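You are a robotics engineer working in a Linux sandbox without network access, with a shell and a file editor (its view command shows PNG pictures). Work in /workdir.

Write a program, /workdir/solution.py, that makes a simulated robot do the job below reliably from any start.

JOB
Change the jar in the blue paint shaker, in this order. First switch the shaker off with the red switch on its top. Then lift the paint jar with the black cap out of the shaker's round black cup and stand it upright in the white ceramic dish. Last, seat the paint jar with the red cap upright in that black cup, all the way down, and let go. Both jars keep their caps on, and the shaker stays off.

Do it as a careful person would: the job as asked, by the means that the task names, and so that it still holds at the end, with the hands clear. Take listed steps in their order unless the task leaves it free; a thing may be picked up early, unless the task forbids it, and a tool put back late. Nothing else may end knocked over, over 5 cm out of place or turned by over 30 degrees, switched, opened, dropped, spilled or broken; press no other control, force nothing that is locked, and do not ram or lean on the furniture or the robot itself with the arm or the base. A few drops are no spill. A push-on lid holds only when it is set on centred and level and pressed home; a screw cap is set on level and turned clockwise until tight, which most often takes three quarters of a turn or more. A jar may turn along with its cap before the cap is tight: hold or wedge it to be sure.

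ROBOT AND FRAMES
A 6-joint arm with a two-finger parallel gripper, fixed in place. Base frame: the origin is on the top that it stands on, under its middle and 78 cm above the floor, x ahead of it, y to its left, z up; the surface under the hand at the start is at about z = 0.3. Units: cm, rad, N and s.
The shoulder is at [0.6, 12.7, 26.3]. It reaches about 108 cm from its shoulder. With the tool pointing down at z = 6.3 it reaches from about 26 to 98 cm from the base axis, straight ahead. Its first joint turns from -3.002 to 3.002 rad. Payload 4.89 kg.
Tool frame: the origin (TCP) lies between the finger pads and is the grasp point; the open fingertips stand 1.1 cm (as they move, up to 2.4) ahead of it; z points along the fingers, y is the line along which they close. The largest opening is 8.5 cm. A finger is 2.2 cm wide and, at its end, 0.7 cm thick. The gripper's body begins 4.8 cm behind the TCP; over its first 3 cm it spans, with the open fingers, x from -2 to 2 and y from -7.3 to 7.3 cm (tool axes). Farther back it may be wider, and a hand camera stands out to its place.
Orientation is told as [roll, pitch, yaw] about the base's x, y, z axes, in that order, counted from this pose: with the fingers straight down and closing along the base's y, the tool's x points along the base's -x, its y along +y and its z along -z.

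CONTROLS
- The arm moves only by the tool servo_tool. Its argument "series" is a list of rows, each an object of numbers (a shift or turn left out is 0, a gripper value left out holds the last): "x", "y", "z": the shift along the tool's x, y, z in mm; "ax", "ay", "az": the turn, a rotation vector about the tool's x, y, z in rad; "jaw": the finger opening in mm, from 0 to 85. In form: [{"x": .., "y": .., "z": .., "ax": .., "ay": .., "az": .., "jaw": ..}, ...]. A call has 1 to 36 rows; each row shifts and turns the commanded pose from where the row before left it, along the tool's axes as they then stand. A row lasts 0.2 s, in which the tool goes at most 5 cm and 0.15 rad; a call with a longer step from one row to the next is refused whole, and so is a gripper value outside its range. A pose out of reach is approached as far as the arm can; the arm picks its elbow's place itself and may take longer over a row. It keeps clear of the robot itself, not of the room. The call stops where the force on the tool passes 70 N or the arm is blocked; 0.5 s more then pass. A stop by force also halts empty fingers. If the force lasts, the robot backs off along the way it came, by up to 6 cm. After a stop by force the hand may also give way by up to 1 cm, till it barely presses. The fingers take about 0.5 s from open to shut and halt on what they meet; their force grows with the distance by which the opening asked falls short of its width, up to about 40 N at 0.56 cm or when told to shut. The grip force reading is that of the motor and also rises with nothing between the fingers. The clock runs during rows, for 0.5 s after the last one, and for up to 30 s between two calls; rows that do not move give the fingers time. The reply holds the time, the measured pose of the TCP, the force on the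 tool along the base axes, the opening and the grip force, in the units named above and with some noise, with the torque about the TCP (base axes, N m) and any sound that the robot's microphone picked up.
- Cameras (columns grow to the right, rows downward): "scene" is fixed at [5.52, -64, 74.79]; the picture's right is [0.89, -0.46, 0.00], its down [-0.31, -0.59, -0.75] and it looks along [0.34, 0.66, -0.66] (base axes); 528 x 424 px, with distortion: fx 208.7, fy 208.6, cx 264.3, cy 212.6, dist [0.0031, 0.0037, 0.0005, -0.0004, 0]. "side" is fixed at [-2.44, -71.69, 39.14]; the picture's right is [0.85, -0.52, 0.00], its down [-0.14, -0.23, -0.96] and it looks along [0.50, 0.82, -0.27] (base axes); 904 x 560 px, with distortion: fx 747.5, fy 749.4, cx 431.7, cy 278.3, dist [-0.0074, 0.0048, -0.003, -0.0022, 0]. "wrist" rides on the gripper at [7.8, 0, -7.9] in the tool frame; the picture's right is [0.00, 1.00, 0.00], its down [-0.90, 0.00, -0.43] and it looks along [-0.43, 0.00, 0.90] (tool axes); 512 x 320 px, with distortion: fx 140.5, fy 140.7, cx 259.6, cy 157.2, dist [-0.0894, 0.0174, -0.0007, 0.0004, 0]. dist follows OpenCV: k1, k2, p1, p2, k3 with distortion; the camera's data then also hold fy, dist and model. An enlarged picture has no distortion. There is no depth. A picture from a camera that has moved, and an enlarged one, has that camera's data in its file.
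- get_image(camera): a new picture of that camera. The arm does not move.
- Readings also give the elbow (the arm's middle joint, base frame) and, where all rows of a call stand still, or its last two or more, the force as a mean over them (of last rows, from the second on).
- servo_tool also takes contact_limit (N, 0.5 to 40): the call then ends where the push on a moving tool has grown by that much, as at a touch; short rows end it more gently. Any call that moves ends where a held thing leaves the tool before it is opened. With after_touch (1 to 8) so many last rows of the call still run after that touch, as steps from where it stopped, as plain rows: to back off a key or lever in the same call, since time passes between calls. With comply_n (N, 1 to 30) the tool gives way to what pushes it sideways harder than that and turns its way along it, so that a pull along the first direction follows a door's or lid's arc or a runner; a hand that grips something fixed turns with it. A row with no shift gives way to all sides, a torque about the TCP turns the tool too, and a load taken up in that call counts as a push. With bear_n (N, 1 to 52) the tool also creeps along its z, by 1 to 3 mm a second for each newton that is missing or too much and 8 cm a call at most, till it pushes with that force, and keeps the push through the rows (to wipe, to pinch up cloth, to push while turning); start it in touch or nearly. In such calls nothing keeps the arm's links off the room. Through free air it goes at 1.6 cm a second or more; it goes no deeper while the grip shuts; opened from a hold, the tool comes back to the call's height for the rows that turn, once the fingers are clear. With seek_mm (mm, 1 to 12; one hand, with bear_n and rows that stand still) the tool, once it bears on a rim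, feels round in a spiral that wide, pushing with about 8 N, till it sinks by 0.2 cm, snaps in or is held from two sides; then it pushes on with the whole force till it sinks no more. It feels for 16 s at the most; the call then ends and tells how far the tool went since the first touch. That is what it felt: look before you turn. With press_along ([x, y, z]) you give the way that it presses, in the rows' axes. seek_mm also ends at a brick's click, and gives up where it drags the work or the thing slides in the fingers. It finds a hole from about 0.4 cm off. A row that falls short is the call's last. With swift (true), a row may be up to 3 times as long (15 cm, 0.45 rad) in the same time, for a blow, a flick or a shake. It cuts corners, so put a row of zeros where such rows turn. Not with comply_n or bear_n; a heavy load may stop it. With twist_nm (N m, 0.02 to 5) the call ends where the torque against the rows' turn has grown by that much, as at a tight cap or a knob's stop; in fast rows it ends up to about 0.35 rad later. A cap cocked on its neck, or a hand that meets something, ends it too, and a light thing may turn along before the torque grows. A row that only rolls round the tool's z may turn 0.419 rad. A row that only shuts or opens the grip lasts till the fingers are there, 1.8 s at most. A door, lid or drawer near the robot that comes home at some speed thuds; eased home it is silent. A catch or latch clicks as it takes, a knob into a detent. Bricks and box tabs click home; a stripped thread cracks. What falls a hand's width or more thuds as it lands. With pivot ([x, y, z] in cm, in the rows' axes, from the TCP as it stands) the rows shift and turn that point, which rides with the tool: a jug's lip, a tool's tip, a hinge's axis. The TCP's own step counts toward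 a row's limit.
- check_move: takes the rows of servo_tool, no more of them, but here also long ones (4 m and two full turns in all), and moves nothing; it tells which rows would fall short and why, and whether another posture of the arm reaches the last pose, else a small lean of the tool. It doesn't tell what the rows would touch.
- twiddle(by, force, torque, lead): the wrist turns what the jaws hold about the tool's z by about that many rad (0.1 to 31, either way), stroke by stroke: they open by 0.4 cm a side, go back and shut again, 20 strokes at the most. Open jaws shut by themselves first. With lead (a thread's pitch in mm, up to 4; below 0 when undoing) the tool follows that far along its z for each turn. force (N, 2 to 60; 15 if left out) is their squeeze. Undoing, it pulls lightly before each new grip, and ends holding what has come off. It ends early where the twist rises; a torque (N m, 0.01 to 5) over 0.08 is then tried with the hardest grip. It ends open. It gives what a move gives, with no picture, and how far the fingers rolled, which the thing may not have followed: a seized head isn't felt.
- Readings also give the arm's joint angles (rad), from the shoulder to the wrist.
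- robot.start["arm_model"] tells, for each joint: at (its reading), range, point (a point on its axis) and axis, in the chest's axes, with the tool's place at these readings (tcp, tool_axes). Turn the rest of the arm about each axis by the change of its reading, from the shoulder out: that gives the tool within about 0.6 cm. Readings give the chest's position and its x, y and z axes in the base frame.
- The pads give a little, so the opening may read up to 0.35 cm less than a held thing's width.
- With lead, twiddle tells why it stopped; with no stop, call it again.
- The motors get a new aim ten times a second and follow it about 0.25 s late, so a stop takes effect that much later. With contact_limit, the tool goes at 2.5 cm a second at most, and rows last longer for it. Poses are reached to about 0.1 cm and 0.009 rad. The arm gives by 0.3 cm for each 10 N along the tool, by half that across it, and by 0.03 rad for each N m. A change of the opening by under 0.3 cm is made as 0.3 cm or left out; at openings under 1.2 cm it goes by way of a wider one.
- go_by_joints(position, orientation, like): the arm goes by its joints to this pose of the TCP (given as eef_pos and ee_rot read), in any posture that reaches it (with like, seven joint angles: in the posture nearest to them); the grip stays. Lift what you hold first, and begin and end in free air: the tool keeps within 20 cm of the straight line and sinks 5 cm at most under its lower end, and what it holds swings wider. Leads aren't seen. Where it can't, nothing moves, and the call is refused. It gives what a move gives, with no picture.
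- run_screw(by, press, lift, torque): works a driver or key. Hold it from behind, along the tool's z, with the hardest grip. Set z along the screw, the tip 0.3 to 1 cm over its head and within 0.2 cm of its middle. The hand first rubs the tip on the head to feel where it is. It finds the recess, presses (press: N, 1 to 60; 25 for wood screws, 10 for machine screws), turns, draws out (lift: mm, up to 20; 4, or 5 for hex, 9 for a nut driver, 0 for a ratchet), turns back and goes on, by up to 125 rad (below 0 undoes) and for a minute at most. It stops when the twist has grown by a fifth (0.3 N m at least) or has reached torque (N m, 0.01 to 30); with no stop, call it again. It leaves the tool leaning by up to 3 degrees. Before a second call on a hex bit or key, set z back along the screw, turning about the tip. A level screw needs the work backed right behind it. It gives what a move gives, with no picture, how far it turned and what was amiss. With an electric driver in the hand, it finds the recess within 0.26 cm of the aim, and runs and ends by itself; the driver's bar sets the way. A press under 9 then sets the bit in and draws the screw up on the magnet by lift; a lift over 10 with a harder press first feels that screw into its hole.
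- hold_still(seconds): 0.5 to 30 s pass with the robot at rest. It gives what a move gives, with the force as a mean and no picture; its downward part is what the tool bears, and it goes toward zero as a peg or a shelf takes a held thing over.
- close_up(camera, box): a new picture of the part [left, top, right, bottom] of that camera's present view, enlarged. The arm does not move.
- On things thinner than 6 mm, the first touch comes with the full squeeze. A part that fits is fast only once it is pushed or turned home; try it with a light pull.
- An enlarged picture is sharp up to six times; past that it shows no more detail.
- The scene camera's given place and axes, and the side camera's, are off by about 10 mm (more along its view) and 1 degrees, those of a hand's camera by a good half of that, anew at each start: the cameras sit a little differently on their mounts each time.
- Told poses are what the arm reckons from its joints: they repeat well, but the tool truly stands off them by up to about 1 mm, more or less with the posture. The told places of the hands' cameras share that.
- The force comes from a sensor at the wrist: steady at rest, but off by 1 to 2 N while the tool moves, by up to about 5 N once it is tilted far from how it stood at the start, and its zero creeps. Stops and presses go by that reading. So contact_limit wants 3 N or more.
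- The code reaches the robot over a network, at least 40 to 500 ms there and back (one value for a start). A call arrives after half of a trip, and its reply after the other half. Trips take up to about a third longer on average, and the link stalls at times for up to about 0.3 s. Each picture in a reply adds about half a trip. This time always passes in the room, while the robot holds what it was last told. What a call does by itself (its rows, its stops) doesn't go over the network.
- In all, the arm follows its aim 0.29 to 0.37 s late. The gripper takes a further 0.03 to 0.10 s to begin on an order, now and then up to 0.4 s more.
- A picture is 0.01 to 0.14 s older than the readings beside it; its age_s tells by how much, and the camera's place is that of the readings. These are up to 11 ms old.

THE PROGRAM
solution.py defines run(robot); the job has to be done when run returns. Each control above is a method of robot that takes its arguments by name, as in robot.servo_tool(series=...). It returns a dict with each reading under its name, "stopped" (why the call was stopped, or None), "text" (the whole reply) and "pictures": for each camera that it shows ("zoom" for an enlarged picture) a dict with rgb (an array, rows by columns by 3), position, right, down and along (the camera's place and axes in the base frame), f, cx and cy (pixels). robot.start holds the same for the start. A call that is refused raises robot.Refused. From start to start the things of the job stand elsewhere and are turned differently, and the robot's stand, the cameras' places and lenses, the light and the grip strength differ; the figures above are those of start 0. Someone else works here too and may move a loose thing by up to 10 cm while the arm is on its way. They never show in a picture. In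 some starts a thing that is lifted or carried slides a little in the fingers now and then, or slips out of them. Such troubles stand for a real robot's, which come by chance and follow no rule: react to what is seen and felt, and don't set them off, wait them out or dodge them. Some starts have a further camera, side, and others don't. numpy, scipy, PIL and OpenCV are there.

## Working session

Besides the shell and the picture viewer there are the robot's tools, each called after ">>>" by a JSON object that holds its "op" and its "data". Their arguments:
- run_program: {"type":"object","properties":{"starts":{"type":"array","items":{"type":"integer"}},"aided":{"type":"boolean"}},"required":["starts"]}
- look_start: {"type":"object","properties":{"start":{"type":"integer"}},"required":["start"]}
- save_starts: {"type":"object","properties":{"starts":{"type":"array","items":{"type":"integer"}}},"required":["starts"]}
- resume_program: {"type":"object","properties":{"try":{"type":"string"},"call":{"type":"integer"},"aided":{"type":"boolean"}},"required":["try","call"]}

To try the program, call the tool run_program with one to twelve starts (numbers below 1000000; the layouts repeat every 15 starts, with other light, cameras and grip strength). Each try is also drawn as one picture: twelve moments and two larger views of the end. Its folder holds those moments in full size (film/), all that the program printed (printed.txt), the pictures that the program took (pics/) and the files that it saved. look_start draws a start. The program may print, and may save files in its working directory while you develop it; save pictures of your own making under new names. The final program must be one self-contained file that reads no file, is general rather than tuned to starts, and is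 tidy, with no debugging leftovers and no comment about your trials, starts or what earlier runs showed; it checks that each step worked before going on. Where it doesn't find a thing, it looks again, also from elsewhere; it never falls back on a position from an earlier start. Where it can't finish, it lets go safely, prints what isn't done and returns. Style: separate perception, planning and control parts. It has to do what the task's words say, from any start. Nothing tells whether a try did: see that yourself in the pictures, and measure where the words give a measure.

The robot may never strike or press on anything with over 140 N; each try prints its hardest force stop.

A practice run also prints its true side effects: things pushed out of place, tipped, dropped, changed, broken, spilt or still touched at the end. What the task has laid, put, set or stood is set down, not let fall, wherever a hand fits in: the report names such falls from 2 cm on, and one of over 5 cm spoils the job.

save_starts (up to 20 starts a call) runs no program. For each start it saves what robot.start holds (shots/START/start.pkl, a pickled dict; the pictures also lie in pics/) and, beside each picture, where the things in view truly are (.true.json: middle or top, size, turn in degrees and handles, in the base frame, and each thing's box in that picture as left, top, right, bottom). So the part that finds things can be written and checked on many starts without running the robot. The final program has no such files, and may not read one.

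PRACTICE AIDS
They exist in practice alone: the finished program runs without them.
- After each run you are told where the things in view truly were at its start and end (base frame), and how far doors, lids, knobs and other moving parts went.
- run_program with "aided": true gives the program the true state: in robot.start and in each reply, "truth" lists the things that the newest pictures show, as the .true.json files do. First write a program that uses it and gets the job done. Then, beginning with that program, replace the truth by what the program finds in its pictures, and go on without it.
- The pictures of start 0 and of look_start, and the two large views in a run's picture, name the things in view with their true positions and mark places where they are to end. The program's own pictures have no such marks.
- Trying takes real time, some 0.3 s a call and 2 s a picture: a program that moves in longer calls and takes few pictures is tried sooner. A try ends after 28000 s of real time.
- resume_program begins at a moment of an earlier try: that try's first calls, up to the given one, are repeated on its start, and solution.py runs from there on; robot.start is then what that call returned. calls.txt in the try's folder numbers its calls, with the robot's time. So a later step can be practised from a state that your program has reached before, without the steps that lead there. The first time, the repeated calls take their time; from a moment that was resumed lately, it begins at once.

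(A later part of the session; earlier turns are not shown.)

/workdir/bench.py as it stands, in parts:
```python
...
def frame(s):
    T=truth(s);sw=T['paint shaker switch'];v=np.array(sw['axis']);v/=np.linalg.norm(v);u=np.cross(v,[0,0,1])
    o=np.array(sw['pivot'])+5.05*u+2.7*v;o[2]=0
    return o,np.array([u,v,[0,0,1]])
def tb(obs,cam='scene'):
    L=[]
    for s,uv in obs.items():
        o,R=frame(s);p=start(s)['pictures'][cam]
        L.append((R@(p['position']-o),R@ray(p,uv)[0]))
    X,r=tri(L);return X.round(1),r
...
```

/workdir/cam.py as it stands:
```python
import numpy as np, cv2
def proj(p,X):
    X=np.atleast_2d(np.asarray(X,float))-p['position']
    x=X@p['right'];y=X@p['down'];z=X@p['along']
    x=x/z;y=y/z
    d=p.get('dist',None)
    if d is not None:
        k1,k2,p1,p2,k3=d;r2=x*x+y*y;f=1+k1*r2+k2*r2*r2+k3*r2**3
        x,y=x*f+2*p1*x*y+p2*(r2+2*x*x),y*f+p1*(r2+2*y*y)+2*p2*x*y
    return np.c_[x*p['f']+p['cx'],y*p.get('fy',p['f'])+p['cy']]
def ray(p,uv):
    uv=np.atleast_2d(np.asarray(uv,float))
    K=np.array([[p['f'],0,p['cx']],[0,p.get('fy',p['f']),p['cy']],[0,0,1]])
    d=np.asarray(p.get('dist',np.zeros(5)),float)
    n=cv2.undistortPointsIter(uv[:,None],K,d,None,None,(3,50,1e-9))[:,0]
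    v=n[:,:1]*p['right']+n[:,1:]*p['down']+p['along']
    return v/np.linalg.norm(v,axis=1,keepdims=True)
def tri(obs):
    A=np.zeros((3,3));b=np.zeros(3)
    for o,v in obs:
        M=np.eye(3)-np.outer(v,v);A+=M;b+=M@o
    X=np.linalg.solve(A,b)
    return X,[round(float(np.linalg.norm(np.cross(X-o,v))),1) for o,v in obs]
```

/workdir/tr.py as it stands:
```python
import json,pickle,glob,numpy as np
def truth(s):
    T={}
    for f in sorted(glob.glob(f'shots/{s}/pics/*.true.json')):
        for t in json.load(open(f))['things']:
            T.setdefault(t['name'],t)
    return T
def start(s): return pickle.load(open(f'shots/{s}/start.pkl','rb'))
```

View /workdir/v/a.png

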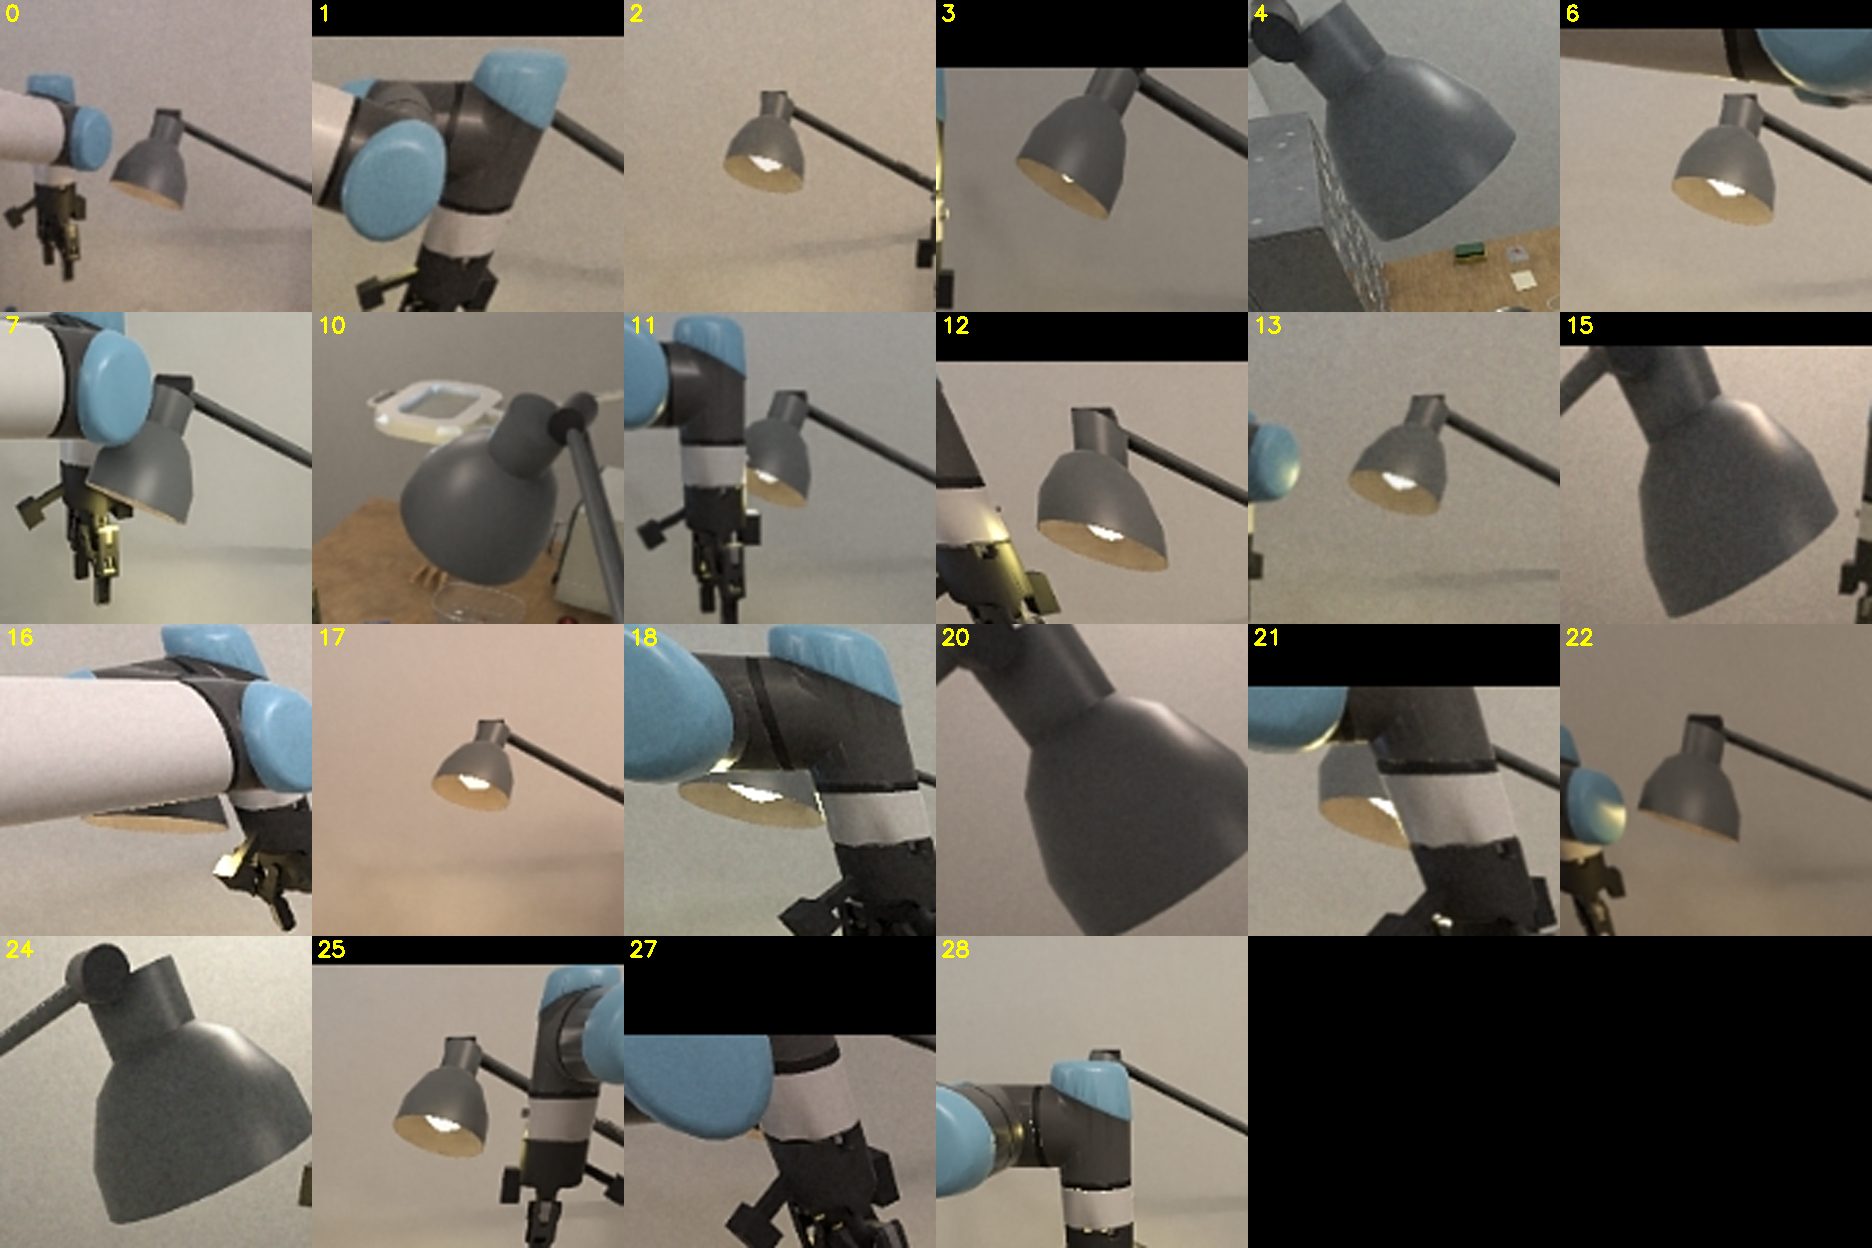

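```bash
cd /workdir; cat > lampfit.py <<'E'
from bench import *
from scipy.optimize import least_squares
C={0:((111,180),(184,208),(167,115)),2:((99,163),(180,183),(149,95)),3:((81,160),(174,217),None),4:((139,240),(267,138),(70,15)),6:((112,186),(215,214),(180,98)),7:((88,170),(187,212),(177,78)),12:((101,214),(232,254),(157,100)),13:((101,168),(193,197),(179,88)),15:((111,304),(278,200),None),17:((120,153),(199,178),(180,100)),22:((79,182),(179,216),(144,98)),24:((110,286),(315,196),(130,38)),25:((82,186),(175,211),(149,106))}
mid=[];top=[];ends=[]
for s,(a,b,t) in C.items():
    o,R=frame(s);p=start(s)['pictures']['scene']
    u,v=proj(p,o+np.array([-19,7,56])@R)[0].astype(int)
    f=lambda q:R@ray(p,np.array(q)/2.6+[u-60.3,v-60.3])[0]
    O=R@(p['position']-o)
    m=f(a)+f(b);mid.append((O,m/np.linalg.norm(m)));ends.append((O,f(a),f(b)))
    if t: top.append((O,f(t)))
c,r=tri(mid);print(c,r);t,r=tri(top);print(t,r)
print([round(np.linalg.norm(a-b)*np.linalg.norm(c-O),1) for O,a,b in ends])
D=np.array([(a-b)/np.linalg.norm(a-b) for O,a,b in ends]);print(np.linalg.svd(D)[2][-1],(t-c)/np.linalg.norm(t-c),np.linalg.norm(t-c))
# stand plate corners, base frame
def tbase(obs):
    return tri([(start(s)['pictures'][c]['position'],ray(start(s)['pictures'][c],uv)[0]) for (s,c),uv in obs.items()])
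print('front right',tbase({(0,'side'):(297,453),(1,'side'):(1268-904,307),(3,'side'):(1130-904,1025-560),(4,'side'):(349,1348-1120),(5,'side'):(1327-904,1386-1120)}))
print('front right b',tbase({(0,'side'):(297,453),(1,'side'):(1061-904,346),(3,'side'):(1130-904,1025-560),(4,'side'):(158,1410-1120),(5,'side'):(1163-904,1411-1120)}))
print('front left',tbase({(1,'side'):(1268-904,307),(4,'side'):(349,1348-1120),(5,'side'):(1327-904,1386-1120),(2,'side'):(686,841-560)}))
print('back right',tbase({(1,'side'):(993-904,315),(4,'side'):(58,1371-1120),(5,'side'):(1097-904,1386-1120),(0,'scene'):(156,299)}))
E
python3 lampfit.py
```

```text
[-21.48587312   8.06177434  52.54494758] [1.1, 2.1, 1.1, 1.3, 2.3, 0.8, 2.5, 1.0, 1.5, 2.8, 2.1, 1.2, 2.0]
[-17.48245647   6.55007996  62.45086829] [1.2, 2.3, 1.9, 2.3, 0.6, 2.5, 1.0, 2.4, 1.8, 0.7, 2.5]
[np.float64(12.0), np.float64(12.2), np.float64(12.1), np.float64(11.8), np.float64(12.3), np.float64(12.2), np.float64(12.0), np.float64(12.4), np.float64(11.7), np.float64(12.7), np.float64(12.1), np.float64(12.5), np.float64(12.5)]
[-0.40673486  0.18038494 -0.89556018] [ 0.37100521 -0.14009196  0.91800293] 10.79072888346678
front right (array([23.33859212,  1.38264617,  7.54262901]), [9.2, 6.2, 12.8, 8.2, 7.7])
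front right b (array([ 15.39339891, -21.46733937,  10.6056694 ]), [0.5, 1.4, 1.0, 1.5, 2.3])
front left (array([15.83031942, 12.05755674, 10.88762828]), [1.1, 0.6, 0.3, 0.4])
back right (array([-10.47831118, -21.60977753,  10.53754576]), [1.8, 0.8, 0.3, 0.9])
```

```bash
cd /workdir; cat > armm.py <<'E'
from bench import *
def arm(tcp,tilt=0):
    """capsules of the arm for a tool pointing down (tilted outward by tilt)"""
    d=np.array(tcp[:2])-[6,0];D=np.linalg.norm(d);a=np.arctan2(d[1],d[0])-np.arcsin(13.4/D);r=np.sqrt(D*D-13.4**2)
    e=np.array([np.cos(a),np.sin(a),0]);l=np.array([-np.sin(a),np.cos(a),0]);z=np.array([0,0,1.])
    P=lambda q,lat:np.array([6,0,0])+q[0]*e+q[1]*z+lat*l
    up=np.array([-np.sin(tilt),np.cos(tilt)]);fw=np.array([np.cos(tilt),np.sin(tilt)])
    t=np.array([r,tcp[2]]);w3=t+24.2*up;w1=w3-10*fw;sh=np.array([0,26.3])
    v=w1-sh;L=np.linalg.norm(v);b=np.arctan2(v[1],v[0])+np.arccos((42.5**2+L*L-39.2**2)/(2*42.5*L));el=sh+42.5*np.array([np.cos(b),np.sin(b)])
    return {'upper':(P(sh,13.8),P(el,13.8),5.5),'elbow':(P(el,15),P(el,0),6),'fore':(P(el,.7),P(w1,.7),4.2),'w1':(P(w1,-2),P(w1,13.4),4.2),'w2':(P(w1-2.5*fw,13.4),P(w3,13.4),4.2),'w3':(P(w3+3*up,13.4),P(t+8*up,13.4),4.2)}
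c=np.array([-21.5,8,52.5]);n=np.array([.4,-.17,.9]);n/=np.linalg.norm(n);a=np.cross(n,[0,1,0]);a/=np.linalg.norm(a);b=np.cross(n,a)
th=np.linspace(0,6.283,40)
shade=np.vstack([c+h*n+r*(np.cos(th)[:,None]*a+np.sin(th)[:,None]*b) for h,r in((0,6.1),(0,3),(2,5.9),(4,5.4),(6,4.4),(7.5,2.3),(11,2.2))])
rod=np.vstack([np.linspace([-15.5,5.5,62],[4.4,-24.3,47.4],40),np.linspace([4.4,-24.3,47.4],[4,-25,3],40)])
def clear(s,tcpb,tilt=0):
    o,R=frame(s);S=o+shade@R;Rd=o+rod@R;best=(99,)
    for k,(p,q,r) in arm(o+np.array(tcpb)@R,tilt).items():
        for nm,X,rr in(('shade',S,0),('rod',Rd,1)):
            t=np.clip((X-p)@(q-p)/((q-p)@(q-p)),0,1);d=np.linalg.norm(X-p-t[:,None]*(q-p),axis=1).min()-r-rr
            if d<best[0]:best=(round(float(d),1),k,nm)
    return best
if __name__=='__main__':
    for s in range(30):
        o,R=frame(s);t=R@(start(s)['eef_pos']-o);print(s,t.round(0),clear(s,t))
    for s in (0,7,2):
        for p in ([0,0,11],[0,0,15],[0,0,18],[0,0,22],[-6,-3,18],[-10,0,16],[-15,5,16],[-15,5,19],[-12,-8,16],[-12,-8,20],[-20,-8,22],[-43,-12,25],[-43,-12,35]):
            print(s,p,clear(s,p),clear(s,p,.25),clear(s,p,.5))
E
python3 armm.py
```

```text
0 [-15.  27.  37.] (4.1, 'w1', 'shade')
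1 [-30.   1.  36.] (0.8, 'w3', 'shade')
2 [-29. -20.  33.] (18.2, 'w3', 'shade')
3 [-36.  19.  33.] (8.1, 'w3', 'shade')
4 [-60. -13.  33.] (27.7, 'w2', 'shade')
5 [-20.  40.  31.] (10.8, 'w1', 'shade')
6 [-57. -20.  40.] (26.7, 'upper', 'shade')
7 [-15.  18.  40.] (1.2, 'w3', 'shade')
8 [-46.  -1.  30.] (15.9, 'w2', 'shade')
9 [-32.  14.  36.] (2.2, 'w3', 'shade')
10 [-37.  -1.  39.] (8.2, 'w3', 'shade')
11 [-32.  10.  38.] (1.3, 'w3', 'shade')
12 [-26.  20.  39.] (3.1, 'w3', 'shade')
13 [-22.  32.  32.] (9.9, 'w1', 'shade')
14 [-44.  -3.  36.] (15.2, 'w3', 'shade')
15 [-54. -24.  32.] (24.4, 'upper', 'shade')
16 [-20.  -2.  38.] (-0.5, 'w2', 'shade')
17 [-13. -20.  39.] (7.3, 'w3', 'rod')
18 [-47.  -6.  36.] (17.7, 'w1', 'shade')
19 [-59. -18.  31.] (26.2, 'upper', 'shade')
20 [-57.  -9.  40.] (26.3, 'w2', 'shade')
21 [-42.   2.  38.] (11.4, 'w3', 'shade')
22 [-16.  30.  32.] (2.0, 'w1', 'shade')
23 [-19.  33.  32.] (7.5, 'w1', 'shade')
24 [-43.  -6.  36.] (15.1, 'w2', 'shade')
25 [-30.  -6.  38.] (5.6, 'w3', 'shade')
26 [-24.  25.  32.] (7.3, 'w3', 'shade')
27 [-29.   2.  41.] (-0.2, 'w3', 'shade')
28 [-44.  -2.  31.] (13.9, 'w2', 'shade')
29 [-23. -16.  40.] (12.4, 'w3', 'rod')
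0 [0, 0, 11] (3.7, 'fore', 'shade') (5.8, 'fore', 'shade') (8.1, 'fore', 'shade')
0 [0, 0, 15] (2.0, 'fore', 'shade') (4.6, 'fore', 'shade') (7.5, 'fore', 'shade')
0 [0, 0, 18] (0.5, 'fore', 'shade') (3.3, 'fore', 'shade') (5.6, 'w3', 'shade')
0 [0, 0, 22] (-2.1, 'fore', 'shade') (1.3, 'fore', 'shade') (2.7, 'w3', 'shade')
0 [-6, -3, 18] (2.9, 'fore', 'shade') (4.6, 'w3', 'shade') (3.8, 'w3', 'shade')
0 [-10, 0, 16] (5.5, 'w2', 'shade') (3.5, 'w3', 'shade') (6.6, 'w3', 'shade')
0 [-15, 5, 16] (2.7, 'w3', 'shade') (4.6, 'w3', 'shade') (9.5, 'w3', 'shade')
0 [-15, 5, 19] (-0.2, 'w3', 'shade') (2.0, 'w3', 'shade') (6.8, 'w3', 'shade')
0 [-12, -8, 16] (6.2, 'w2', 'shade') (6.0, 'w3', 'shade') (6.5, 'w3', 'shade')
0 [-12, -8, 20] (2.3, 'w2', 'shade') (3.3, 'w3', 'shade') (2.6, 'w3', 'shade')
0 [-20, -8, 22] (2.6, 'w2', 'shade') (1.7, 'w3', 'shade') (3.4, 'w3', 'shade')
0 [-43, -12, 25] (15.9, 'w2', 'shade') (16.6, 'w3', 'shade') (16.0, 'w3', 'shade')
0 [-43, -12, 35] (15.8, 'w2', 'shade') (15.2, 'w1', 'shade') (15.2, 'w2', 'shade')
7 [0, 0, 11] (2.9, 'fore', 'shade') (5.2, 'fore', 'shade') (7.4, 'fore', 'shade')
7 [0, 0, 15] (1.3, 'fore', 'shade') (4.1, 'fore', 'shade') (7.0, 'fore', 'shade')
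7 [0, 0, 18] (-0.1, 'fore', 'shade') (3.0, 'fore', 'shade') (5.4, 'w3', 'shade')
7 [0, 0, 22] (-2.2, 'fore', 'shade') (1.0, 'fore', 'shade') (2.4, 'w3', 'shade')
7 [-6, -3, 18] (3.2, 'fore', 'shade') (4.6, 'w3', 'shade') (3.8, 'w3', 'shade')
7 [-10, 0, 16] (5.5, 'w2', 'shade') (3.5, 'w3', 'shade') (6.7, 'w3', 'shade')
7 [-15, 5, 16] (2.7, 'w3', 'shade') (4.7, 'w3', 'shade') (9.5, 'w3', 'shade')
7 [-15, 5, 19] (-0.2, 'w3', 'shade') (2.0, 'w3', 'shade') (6.8, 'w3', 'shade')
7 [-12, -8, 16] (6.3, 'w2', 'shade') (6.1, 'w3', 'shade') (6.7, 'w3', 'shade')
7 [-12, -8, 20] (2.5, 'w2', 'shade') (3.4, 'w3', 'shade') (2.8, 'w3', 'shade')
7 [-20, -8, 22] (2.9, 'w2', 'shade') (1.9, 'w3', 'shade') (3.7, 'w3', 'shade')
7 [-43, -12, 25] (16.2, 'w2', 'shade') (16.7, 'w3', 'shade') (16.3, 'w3', 'shade')
7 [-43, -12, 35] (16.1, 'w2', 'shade') (15.6, 'w2', 'shade') (15.5, 'w2', 'shade')
2 [0, 0, 11] (6.1, 'w1', 'rod') (10.0, 'w1', 'rod') (13.7, 'w3', 'shade')
2 [0, 0, 15] (6.0, 'w1', 'rod') (10.0, 'w1', 'rod') (10.5, 'w3', 'shade')
2 [0, 0, 18] (4.4, 'w1', 'rod') (7.3, 'w3', 'rod') (8.4, 'w3', 'shade')
2 [0, 0, 22] (1.2, 'w1', 'rod') (3.8, 'w3', 'rod') (6.2, 'w3', 'shade')
2 [-6, -3, 18] (6.2, 'w3', 'rod') (7.6, 'w3', 'shade') (8.7, 'w3', 'shade')
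2 [-10, 0, 16] (6.6, 'w3', 'shade') (5.7, 'w3', 'shade') (8.9, 'w3', 'shade')
2 [-15, 5, 16] (2.7, 'w3', 'shade') (4.2, 'w3', 'shade') (8.7, 'w3', 'shade')
2 [-15, 5, 19] (-0.2, 'w3', 'shade') (1.3, 'w3', 'shade') (6.1, 'w3', 'shade')
2 [-12, -8, 16] (8.1, 'w3', 'rod') (10.6, 'w3', 'shade') (13.7, 'w3', 'shade')
2 [-12, -8, 20] (4.7, 'w3', 'rod') (8.7, 'w3', 'shade') (11.4, 'w3', 'shade')
2 [-20, -8, 22] (6.1, 'w3', 'shade') (8.9, 'w3', 'shade') (13.6, 'w3', 'shade')
2 [-43, -12, 25] (19.2, 'w3', 'shade') (25.2, 'w3', 'shade') (29.6, 'w3', 'shade')
2 [-43, -12, 35] (19.2, 'w3', 'shade') (22.9, 'w3', 'shade') (25.1, 'w3', 'shade')
```

```bash
mkdir -p /workdir/src; cd /workdir/src; cat > base0.py <<'E'
import numpy as np, cv2, pickle
from scipy.spatial.transform import Rotation as Rot
from scipy.sparse import coo_matrix
from scipy.sparse.csgraph import dijkstra
UP=np.array([0,0,1.]);DOWN=np.diag([-1.,1.,-1.])
def unit(v): return np.asarray(v,float)/np.linalg.norm(v,axis=-1,keepdims=True)
def att(yaw,lean=0.): return Rot.from_euler('z',yaw).as_matrix()@Rot.from_euler('y',-lean).as_matrix()@DOWN
class Planner:
    def __init__(s,o,R):
        B=lambda p:o+np.array(p,float)@R
        def chain(a,b,r,n): return [(B(p),r) for p in np.linspace(a,b,n)]
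        c=np.array([-21.5,8,52.5]);n=unit([.4,-.17,.9]);a=unit(np.cross(n,[0,1,0]));b=np.cross(n,a)
        O=[(B(c+1.5*n+4.5*(np.cos(t)*a+np.sin(t)*b)),1.9) for t in np.arange(12)*np.pi/6]+[(B(c+4*n),5.2)]
        O+=chain(c+8*n,c+11*n,2.8,2)+chain([-15.5,5.5,62],[4.4,-24.3,47.4],1.5,14)+chain([4.4,-24.3,47.4],[4,-25,15],2,10)
        O+=chain([-46,45,47.4],[-32,45,47.4],3,5)+chain([-46,52,47.4],[-32,52,47.4],3,5)+chain([-29,49,49],[5,58,56],2.5,10)
        s.C=np.array([p for p,r in O]);s.r=np.array([r for p,r in O]);s.o,s.R=o,R
    def clearance(s,T):
        T=np.atleast_2d(T);ax=np.array([6,0,0.]);d=T[:,:2]-ax[:2];D=np.maximum(np.linalg.norm(d,axis=1),15)
        a=np.arctan2(d[:,1],d[:,0])-np.arcsin(13.4/D);r=np.sqrt(D*D-13.4**2)
        e=np.c_[np.cos(a),np.sin(a),0*a];l=np.c_[-np.sin(a),np.cos(a),0*a]
        P=lambda q,z,lat:ax+np.reshape(q,(-1,1))*e+np.reshape(z,(-1,1))*UP+lat*l
        wz=T[:,2]+24.2;L=np.hypot(r-10,wz-26.3);b=np.arctan2(wz-26.3,r-10)+np.arccos(np.clip((42.5**2+L*L-39.2**2)/(85*L),-1,1))
        er,ez=42.5*np.cos(b),26.3+42.5*np.sin(b)
        caps=[(P(0,26.3,13.8),P(er,ez,13.8),5.5),(P(er,ez,15),P(er,ez,0),6),(P(er,ez,.7),P(r-10,wz,.7),4),(P(r-10,wz,-2),P(r-10,wz,13.4),4),(P(r-12.5,wz,13.4),P(r,wz,13.4),4),(P(r,wz+2.5,13.4),P(r,wz-18,13.4),4)]
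        out=np.full(len(T),99.)
        for p,q,rad in caps:
            v=q-p;vv=(v*v).sum(1)
            for c,cr in zip(s.C,s.r):
                w=c-p;t=np.clip((w*v).sum(1)/vv,0,1)
                out=np.minimum(out,np.linalg.norm(w-t[:,None]*v,axis=1)-rad-cr)
        for c,cr in zip(s.C,s.r):
            h=np.maximum(np.hypot(*(c-T)[:,:2].T)-10,0);z=np.maximum(np.abs(c[2]-T[:,2]-8.5)-2.5,0)
            out=np.minimum(out,np.hypot(h,z)-cr)
        out=np.minimum(out,12-(T-s.o)@s.R[0]-7)
        return np.where((D<27)|(L>78),-9,out)
    def path(s,a,b,step=2.):
        lo=np.minimum(a,b)-[16,16,0];hi=np.maximum(a,b)+[16,16,4]
        axes=[a[i]+step*np.arange(np.ceil((lo[i]-a[i])/step),np.floor((hi[i]-a[i])/step)+1) for i in range(3)]
        G=np.stack(np.meshgrid(*axes,indexing='ij'),-1);sh=G.shape[:3];G=G.reshape(-1,3)
        toll=lambda X:1+60*np.exp(-s.clearance(X)/1.5)
        w=toll(G);idx=np.arange(len(G)).reshape(sh);I=[];J=[];W=[]
        for d in np.ndindex(3,3,3):
            d=np.array(d)-1
            if tuple(d)<=(0,0,0):continue
            i=idx[tuple(slice(max(0,-k),n-max(0,k)) for k,n in zip(d,sh))].ravel();j=idx[tuple(slice(max(0,k),n-max(0,-k)) for k,n in zip(d,sh))].ravel()
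            I.append(i);J.append(j);W.append(np.linalg.norm(d)*(w[i]+w[j]))
        ia,ib=[np.argmin(np.linalg.norm(G-p,axis=1)) for p in (a,b)]
        _,pred=dijkstra(coo_matrix((np.concatenate(W),(np.concatenate(I),np.concatenate(J))),shape=(len(G),)*2).tocsr(),False,ib,True)
        P=[a];k=ia
        while k!=ib: k=pred[k];P.append(G[k])
        P[-1]=b
        if len(P)==1:return [b]
        def cost(p,q):
            n=int(np.linalg.norm(q-p))+2
            return toll(np.linspace(p,q,2*n+1)[1::2]).mean()*np.linalg.norm(q-p)
        acc=np.r_[0,np.cumsum([cost(p,q) for p,q in zip(P,P[1:])])];out=[];i=0
        while i<len(P)-1:
            j=next(j for j in range(len(P)-1,i,-1) if cost(P[i],P[j])<=1.02*(acc[j]-acc[i]));out.append(P[j]);i=j
        return out
class Arm:
    def __init__(s,robot): s.r=robot;s.last=robot.start;s.n=0;s.shots=[]
    @property
    def p(s): return np.array(s.last['eef_pos'],float)
    @property
    def R(s): return Rot.from_euler('xyz',s.last['ee_rot']).as_matrix()@DOWN
    def servo(s,rows,tag='',**k):
        s.last=r=s.r.servo_tool(series=rows,**k)
        print(tag,'t',r['time'],r['eef_pos'],r['ee_rot'],'F',r['wrist_force'],'op',r['opening'],r['grasp_force'],r['stopped'],list(r.get('pictures',{})),[l for l in r['text'].split('\n') if 'sound' in l.lower() or 'hear' in l.lower()])
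        return r
    def go(s,pts,R=None,speed=15.,jaw=None,tag='go',**k):
        pts=np.vstack([s.p,pts]);R0=s.R;w=np.zeros(3) if R is None else Rot.from_matrix(R@R0.T).as_rotvec()
        acc=np.r_[0,np.cumsum(np.linalg.norm(np.diff(pts,axis=0),axis=1)+1e-9)]
        n=int(max(acc[-1]/(speed*.2),np.linalg.norm(w)/.12))+1
        v=np.minimum(np.minimum(np.arange(1,n+3),np.arange(n+2,0,-1))/3,1) if n>2 else np.ones(n);f=np.r_[0,np.cumsum(v)/v.sum()]
        P=np.array([np.interp(f*acc[-1],acc,pts[:,i]) for i in range(3)]).T;rows=[]
        for i in range(len(v)):
            Ri=Rot.from_rotvec(w*f[i]).as_matrix()@R0
            row=dict(zip(('x','y','z','ax','ay','az'),map(float,np.r_[10*Ri.T@(P[i+1]-P[i]),Ri.T@w*(f[i+1]-f[i])])))
            if jaw is not None:row['jaw']=jaw
            rows.append(row)
        for i in range(0,len(rows),36):
            r=s.servo(rows[i:i+36],tag,**k)
            if r['stopped']:break
        print('    err',(s.p-pts[-1]).round(2))
        return r
    def jaw(s,mm): return s.servo([{'jaw':mm},{},{}],'jaw')
    def shot(s,tag,cam='wrist',box=None):
        r=s.r.get_image(camera=cam) if box is None else s.r.close_up(camera=cam,box=[int(b) for b in box])
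        p=list(r['pictures'].values())[0]
        s.shots.append(dict(tag=tag,cam=cam,pic=p,box=box,read={k:v for k,v in s.last.items() if k!='pictures'},truth=r.get('truth')))
        return r
    def save(s): pickle.dump(s.shots,open('shots.pkl','wb'))
def proj(p,X):
    X=np.atleast_2d(np.asarray(X,float))-p['position']
    x=X@p['right'];y=X@p['down'];z=X@p['along']
    x=x/z;y=y/z
    d=p.get('dist',None)
    if d is not None:
        k1,k2,p1,p2,k3=d;r2=x*x+y*y;f=1+k1*r2+k2*r2*r2+k3*r2**3
        x,y=x*f+2*p1*x*y+p2*(r2+2*x*x),y*f+p1*(r2+2*y*y)+2*p2*x*y
    return np.c_[x*p['f']+p['cx'],y*p.get('fy',p['f'])+p['cy']]
E
cat > exp1.py <<'E'
def things(r):
    t=r.get('truth') or []
    if isinstance(t,dict):
        t=t.get('things') or sum([v['things'] if isinstance(v,dict) else v for v in t.values() if not isinstance(v,float)],[])
    return {x['name']:x for x in t}
def run(robot):
    A=Arm(robot)
    try: job(robot,A)
    finally: A.save()
def job(robot,A):
    T=things(robot.start);print(list(T))
    sw=T['paint shaker switch'];v=unit(sw['axis']);u=np.cross(v,UP);o=np.array(sw['pivot'])+5.05*u+2.7*v;o[2]=0;R=np.array([u,v,UP]);yaw=np.arctan2(u[1],u[0])
    B=lambda *p:o+np.array(p,float)@R
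    PL=Planner(o,R)
    def zoom(tag,X,half):
        r=A.shot(tag);T.update(things(r));c=proj(r['pictures']['wrist'],X)[0]
        c=np.clip(c,[half,half],[512-half,320-half])
        return A.shot(tag+'z',box=[c[0]-half,c[1]-half,c[0]+half,c[1]+half])
    P=PL.path(A.p,B(-40,-8,22));print(np.round(P,1),PL.clearance(np.array([A.p]+P)))
    r=A.go(P);print(r['text'])
    A.go([B(-40,-8,22)],att(yaw))
    zoom('survey',T['red paint jar']['centre'],50)
    A.go(PL.path(A.p,B(-4,-1,14.5)))
    r=zoom('sh1',B(-2,0,7),60);print(r['text'],{k:v for k,v in r['pictures']['zoom'].items() if k!='rgb'},r['pictures']['zoom']['rgb'].shape)
    r=robot.hold_still(seconds=1);print(r['text'])
    A.go([B(-6.6,-2.7,13)],jaw=0);zoom('sw0',B(-5,-2.7,5),40)
    A.go([B(-6.6,-2.7,9)]);zoom('sw1',B(-5,-2.7,5),40)
    r=A.go([B(-6.6,-2.7,6.8)],speed=.8,contact_limit=8);print(r['text'])
    zoom('sw2',B(-5,-2.7,5),40);print(T['paint shaker switch'])
    A.go([B(-6.6,-2.7,13)]);A.go([B(-4,-1,14.5)],jaw=85)
    r=robot.hold_still(seconds=2);print(r['text'])
    zoom('sh2',B(-2,0,7),60);print(T['paint shaker switch'],T['black paint jar'])
    j=np.array(T['black paint jar']['centre'])
    A.go([[j[0],j[1],14.5]],jaw=55);zoom('bj0',j,50)
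    c=proj(robot.start['pictures']['scene'],B(-19,7,52))[0];c=np.clip(c,45,[480,380]);A.shot('lamp','scene',[c[0]-45,c[1]-45,c[0]+45,c[1]+45])
    A.go([[j[0],j[1],11]],speed=4,contact_limit=8);zoom('bj1',j,50)
    A.jaw(0);zoom('bj2',j,50)
    c=proj(robot.start['pictures']['side'],j+[0,0,6])[0];A.shot('grip','side',[c[0]-90,c[1]-90,c[0]+90,c[1]+90])
    A.go([[j[0],j[1],15]],speed=4);zoom('bj3',j+[0,0,3],50)
    d=np.array(T['thinner dish']['centre'])
    A.go(PL.path(A.p,np.array([d[0],d[1],15])),speed=10);zoom('d0',d,70);d=np.array(T['thinner dish']['centre'])
    A.go([[d[0],d[1],8]]);zoom('d1',d,70)
    A.go([[d[0],d[1],5]],speed=1.5,contact_limit=5);A.jaw(55);A.go([[d[0],d[1],14]]);zoom('d2',d,70)
    j=np.array(T['red paint jar']['centre']);A.go([[j[0],j[1],14]]);zoom('r0',j,50);j=np.array(T['red paint jar']['centre'])
    A.go([[j[0],j[1],9]]);zoom('r1',j,50)
    A.go([[j[0],j[1],5.7]],speed=4,contact_limit=8);A.jaw(0);zoom('r2',j,50)
    A.go([[j[0],j[1],15]],speed=6);zoom('r3',A.p-[0,0,2],50)
    w=np.array(T['shaker well']['top'])
    A.go(PL.path(A.p,np.array([w[0],w[1],15])),speed=10);zoom('w0',w+[0,0,4],50);w=np.array(T['shaker well']['top'])
    A.go([[w[0],w[1],14.2]]);zoom('w1',w+[0,0,4],50)
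    A.go([[w[0],w[1],10]],speed=1.5,contact_limit=6);zoom('w2',w+[0,0,4],50)
    A.jaw(55);A.go([[w[0],w[1],14.5]]);A.go([B(-4,-1,14.5)],jaw=85);zoom('end',B(-2,0,7),60)
E
cat base0.py exp1.py > ../solution.py; cd ..; cat > /tmp/t.py <<'E'
import sys,time;sys.path[:0]=['/workdir','/workdir/src']
from base0 import *
import bench,armm
for s in range(30):
    o,R=bench.frame(s);PL=Planner(o,R);a=np.array(bench.start(s)['eef_pos']);t=time.time()
    P=PL.path(a,o+np.array([-40,-8,22])@R);t=time.time()-t
    pts=np.vstack([np.linspace(p,q,10) for p,q in zip([a]+P,P)])
    print(s,round(t,1),PL.clearance(a).round(1),PL.clearance(pts).min().round(1),min(armm.clear(s,R@(p-o)) for p in pts),[(R@(p-o)).round().tolist() for p in [a]+P])
E
python3 /tmp/t.py
```

```text
0 0.7 [3.9] 0.9 (2.7, 'w3', 'shade') [[-15.0, 27.0, 37.0], [-18.0, 27.0, 37.0], [-29.0, 24.0, 31.0], [-40.0, -8.0, 22.0]]
1 0.3 [1.1] 1.0 (0.8, 'w3', 'shade') [[-30.0, 1.0, 36.0], [-32.0, -14.0, 24.0], [-40.0, -8.0, 22.0]]
2 0.2 [15.1] 14.6 (14.3, 'w3', 'shade') [[-29.0, -20.0, 33.0], [-40.0, -8.0, 22.0]]
3 0.3 [7.] 0.8 (6.1, 'w3', 'shade') [[-36.0, 19.0, 33.0], [-40.0, -8.0, 22.0]]
4 0.4 [5.7] 3.5 (14.2, 'w2', 'shade') [[-60.0, -13.0, 33.0], [-56.0, -18.0, 27.0], [-47.0, -15.0, 23.0], [-40.0, -8.0, 22.0]]
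5 1.2 [1.6] 0.8 (4.2, 'w3', 'shade') [[-20.0, 40.0, 31.0], [-17.0, 37.0, 33.0], [-17.0, 34.0, 33.0], [-25.0, 26.0, 31.0], [-32.0, 22.0, 31.0], [-40.0, -8.0, 22.0]]
6 0.3 [7.3] 3.5 (14.2, 'w2', 'shade') [[-57.0, -20.0, 40.0], [-48.0, -20.0, 28.0], [-40.0, -8.0, 22.0]]
7 1.0 [-0.6] -0.6 (1.2, 'w3', 'shade') [[-15.0, 18.0, 40.0], [-18.0, 20.0, 36.0], [-22.0, 25.0, 34.0], [-32.0, 23.0, 30.0], [-35.0, 18.0, 26.0], [-40.0, -8.0, 22.0]]
8 0.1 [0.1] 0.1 (14.2, 'w2', 'shade') [[-46.0, -1.0, 30.0], [-43.0, -7.0, 24.0], [-40.0, -8.0, 22.0]]
9 0.3 [2.6] 0.8 (2.2, 'w3', 'shade') [[-32.0, 14.0, 36.0], [-33.0, 16.0, 34.0], [-40.0, -8.0, 22.0]]
10 0.2 [4.4] 4.4 (8.2, 'w3', 'shade') [[-37.0, -1.0, 39.0], [-40.0, -8.0, 22.0]]
11 0.4 [1.8] 0.8 (1.3, 'w3', 'shade') [[-32.0, 10.0, 38.0], [-34.0, 12.0, 36.0], [-38.0, -7.0, 22.0], [-40.0, -8.0, 22.0]]
12 0.5 [2.3] 0.8 (3.1, 'w3', 'shade') [[-26.0, 20.0, 39.0], [-27.0, 22.0, 37.0], [-33.0, 22.0, 33.0], [-40.0, -8.0, 22.0]]
13 0.5 [4.8] 0.8 (5.4, 'w3', 'shade') [[-22.0, 32.0, 32.0], [-22.0, 29.0, 32.0], [-35.0, 19.0, 32.0], [-40.0, -8.0, 22.0]]
14 0.2 [12.3] 12.3 (14.4, 'w3', 'shade') [[-44.0, -3.0, 36.0], [-40.0, -8.0, 22.0]]
15 0.2 [9.5] 3.5 (14.2, 'w2', 'shade') [[-54.0, -24.0, 32.0], [-40.0, -8.0, 22.0]]
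16 0.7 [-0.8] -0.8 (-0.5, 'w2', 'shade') [[-20.0, -2.0, 38.0], [-21.0, -6.0, 38.0], [-24.0, -23.0, 32.0], [-34.0, -22.0, 24.0], [-40.0, -13.0, 22.0], [-40.0, -8.0, 22.0]]
17 0.3 [2.1] 2.1 (7.3, 'w3', 'rod') [[-13.0, -20.0, 39.0], [-37.0, -10.0, 25.0], [-40.0, -8.0, 22.0]]
18 0.3 [0.7] 0.7 (14.2, 'w2', 'shade') [[-47.0, -6.0, 36.0], [-47.0, -14.0, 30.0], [-47.0, -14.0, 26.0], [-44.0, -11.0, 22.0], [-40.0, -8.0, 22.0]]
19 0.3 [8.4] 3.5 (14.2, 'w2', 'shade') [[-59.0, -18.0, 31.0], [-47.0, -17.0, 23.0], [-40.0, -8.0, 22.0]]
20 0.5 [2.6] 2.6 (14.2, 'w2', 'shade') [[-57.0, -9.0, 40.0], [-57.0, -18.0, 36.0], [-52.0, -21.0, 30.0], [-43.0, -15.0, 22.0], [-40.0, -8.0, 22.0]]
21 0.3 [0.3] 0.2 (11.4, 'w3', 'shade') [[-42.0, 2.0, 38.0], [-41.0, -10.0, 26.0], [-41.0, -10.0, 24.0], [-40.0, -8.0, 22.0]]
22 0.7 [2.4] 2.4 (2.0, 'w1', 'shade') [[-16.0, 30.0, 32.0], [-21.0, 30.0, 32.0], [-34.0, 20.0, 26.0], [-37.0, -5.0, 24.0], [-40.0, -8.0, 22.0]]
23 0.5 [5.7] 0.8 (5.9, 'w3', 'shade') [[-19.0, 33.0, 32.0], [-36.0, 16.0, 28.0], [-40.0, -8.0, 22.0]]
24 0.3 [1.] 1.0 (14.2, 'w2', 'shade') [[-43.0, -6.0, 36.0], [-43.0, -14.0, 30.0], [-43.0, -14.0, 26.0], [-40.0, -12.0, 22.0], [-40.0, -8.0, 22.0]]
25 0.3 [2.9] 2.9 (5.6, 'w3', 'shade') [[-30.0, -6.0, 38.0], [-40.0, -8.0, 22.0]]
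26 0.4 [7.7] 0.8 (5.9, 'w3', 'shade') [[-24.0, 25.0, 32.0], [-35.0, 20.0, 30.0], [-40.0, -8.0, 22.0]]
27 0.4 [-1.1] -1.1 (-0.2, 'w3', 'shade') [[-29.0, 2.0, 41.0], [-31.0, 1.0, 39.0], [-34.0, -13.0, 27.0], [-38.0, -12.0, 23.0], [-40.0, -8.0, 22.0]]
28 0.1 [0.3] 0.3 (13.9, 'w2', 'shade') [[-44.0, -2.0, 31.0], [-42.0, -9.0, 25.0], [-40.0, -8.0, 22.0]]
29 0.3 [7.3] 7.3 (11.8, 'w3', 'shade') [[-23.0, -16.0, 40.0], [-40.0, -8.0, 22.0]]
```

```bash
cd /workdir; python3 -c "
from bench import *
ims=[]
for s in (4,15,20,24):
    o,R=frame(s);p=start(s)['pictures']['scene']
    U,V=np.meshgrid(np.arange(-62,-18,.1),np.arange(70,30,-.1))
    X=o+np.stack([U,V,0*U+48.4],-1).reshape(-1,3)@R
    m=proj(p,X).astype(np.float32).reshape(*U.shape,2)
    im=cv2.remap(p['rgb'][:,:,::-1].copy(),m[...,0],m[...,1],1)
    for u in range(-60,-18,5):
        cv2.putText(im,str(u),((u+62)*10-12,12),0,.35,(0,255,255),1)
        for v in range(35,70,5): cv2.circle(im,((u+62)*10,(70-v)*10),1,(0,0,255),-1);cv2.putText(im,str(v),(0,(70-v)*10),0,.35,(0,255,255),1)
    ims.append(im)
cv2.imwrite('v/a.png',np.hstack(ims))
print(tb({2:(1214-1056,59),7:(718-528,906-848),11:(1244-1056,77),14:(1370-1056,544-424),10:(963-528,87),12:(15,476-424)}))
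"
```

```text
(array([ 0.7, 59.2, 54.9]), [2.6, 5.3, 4.0, 2.4, 2.0, 3.3])
```

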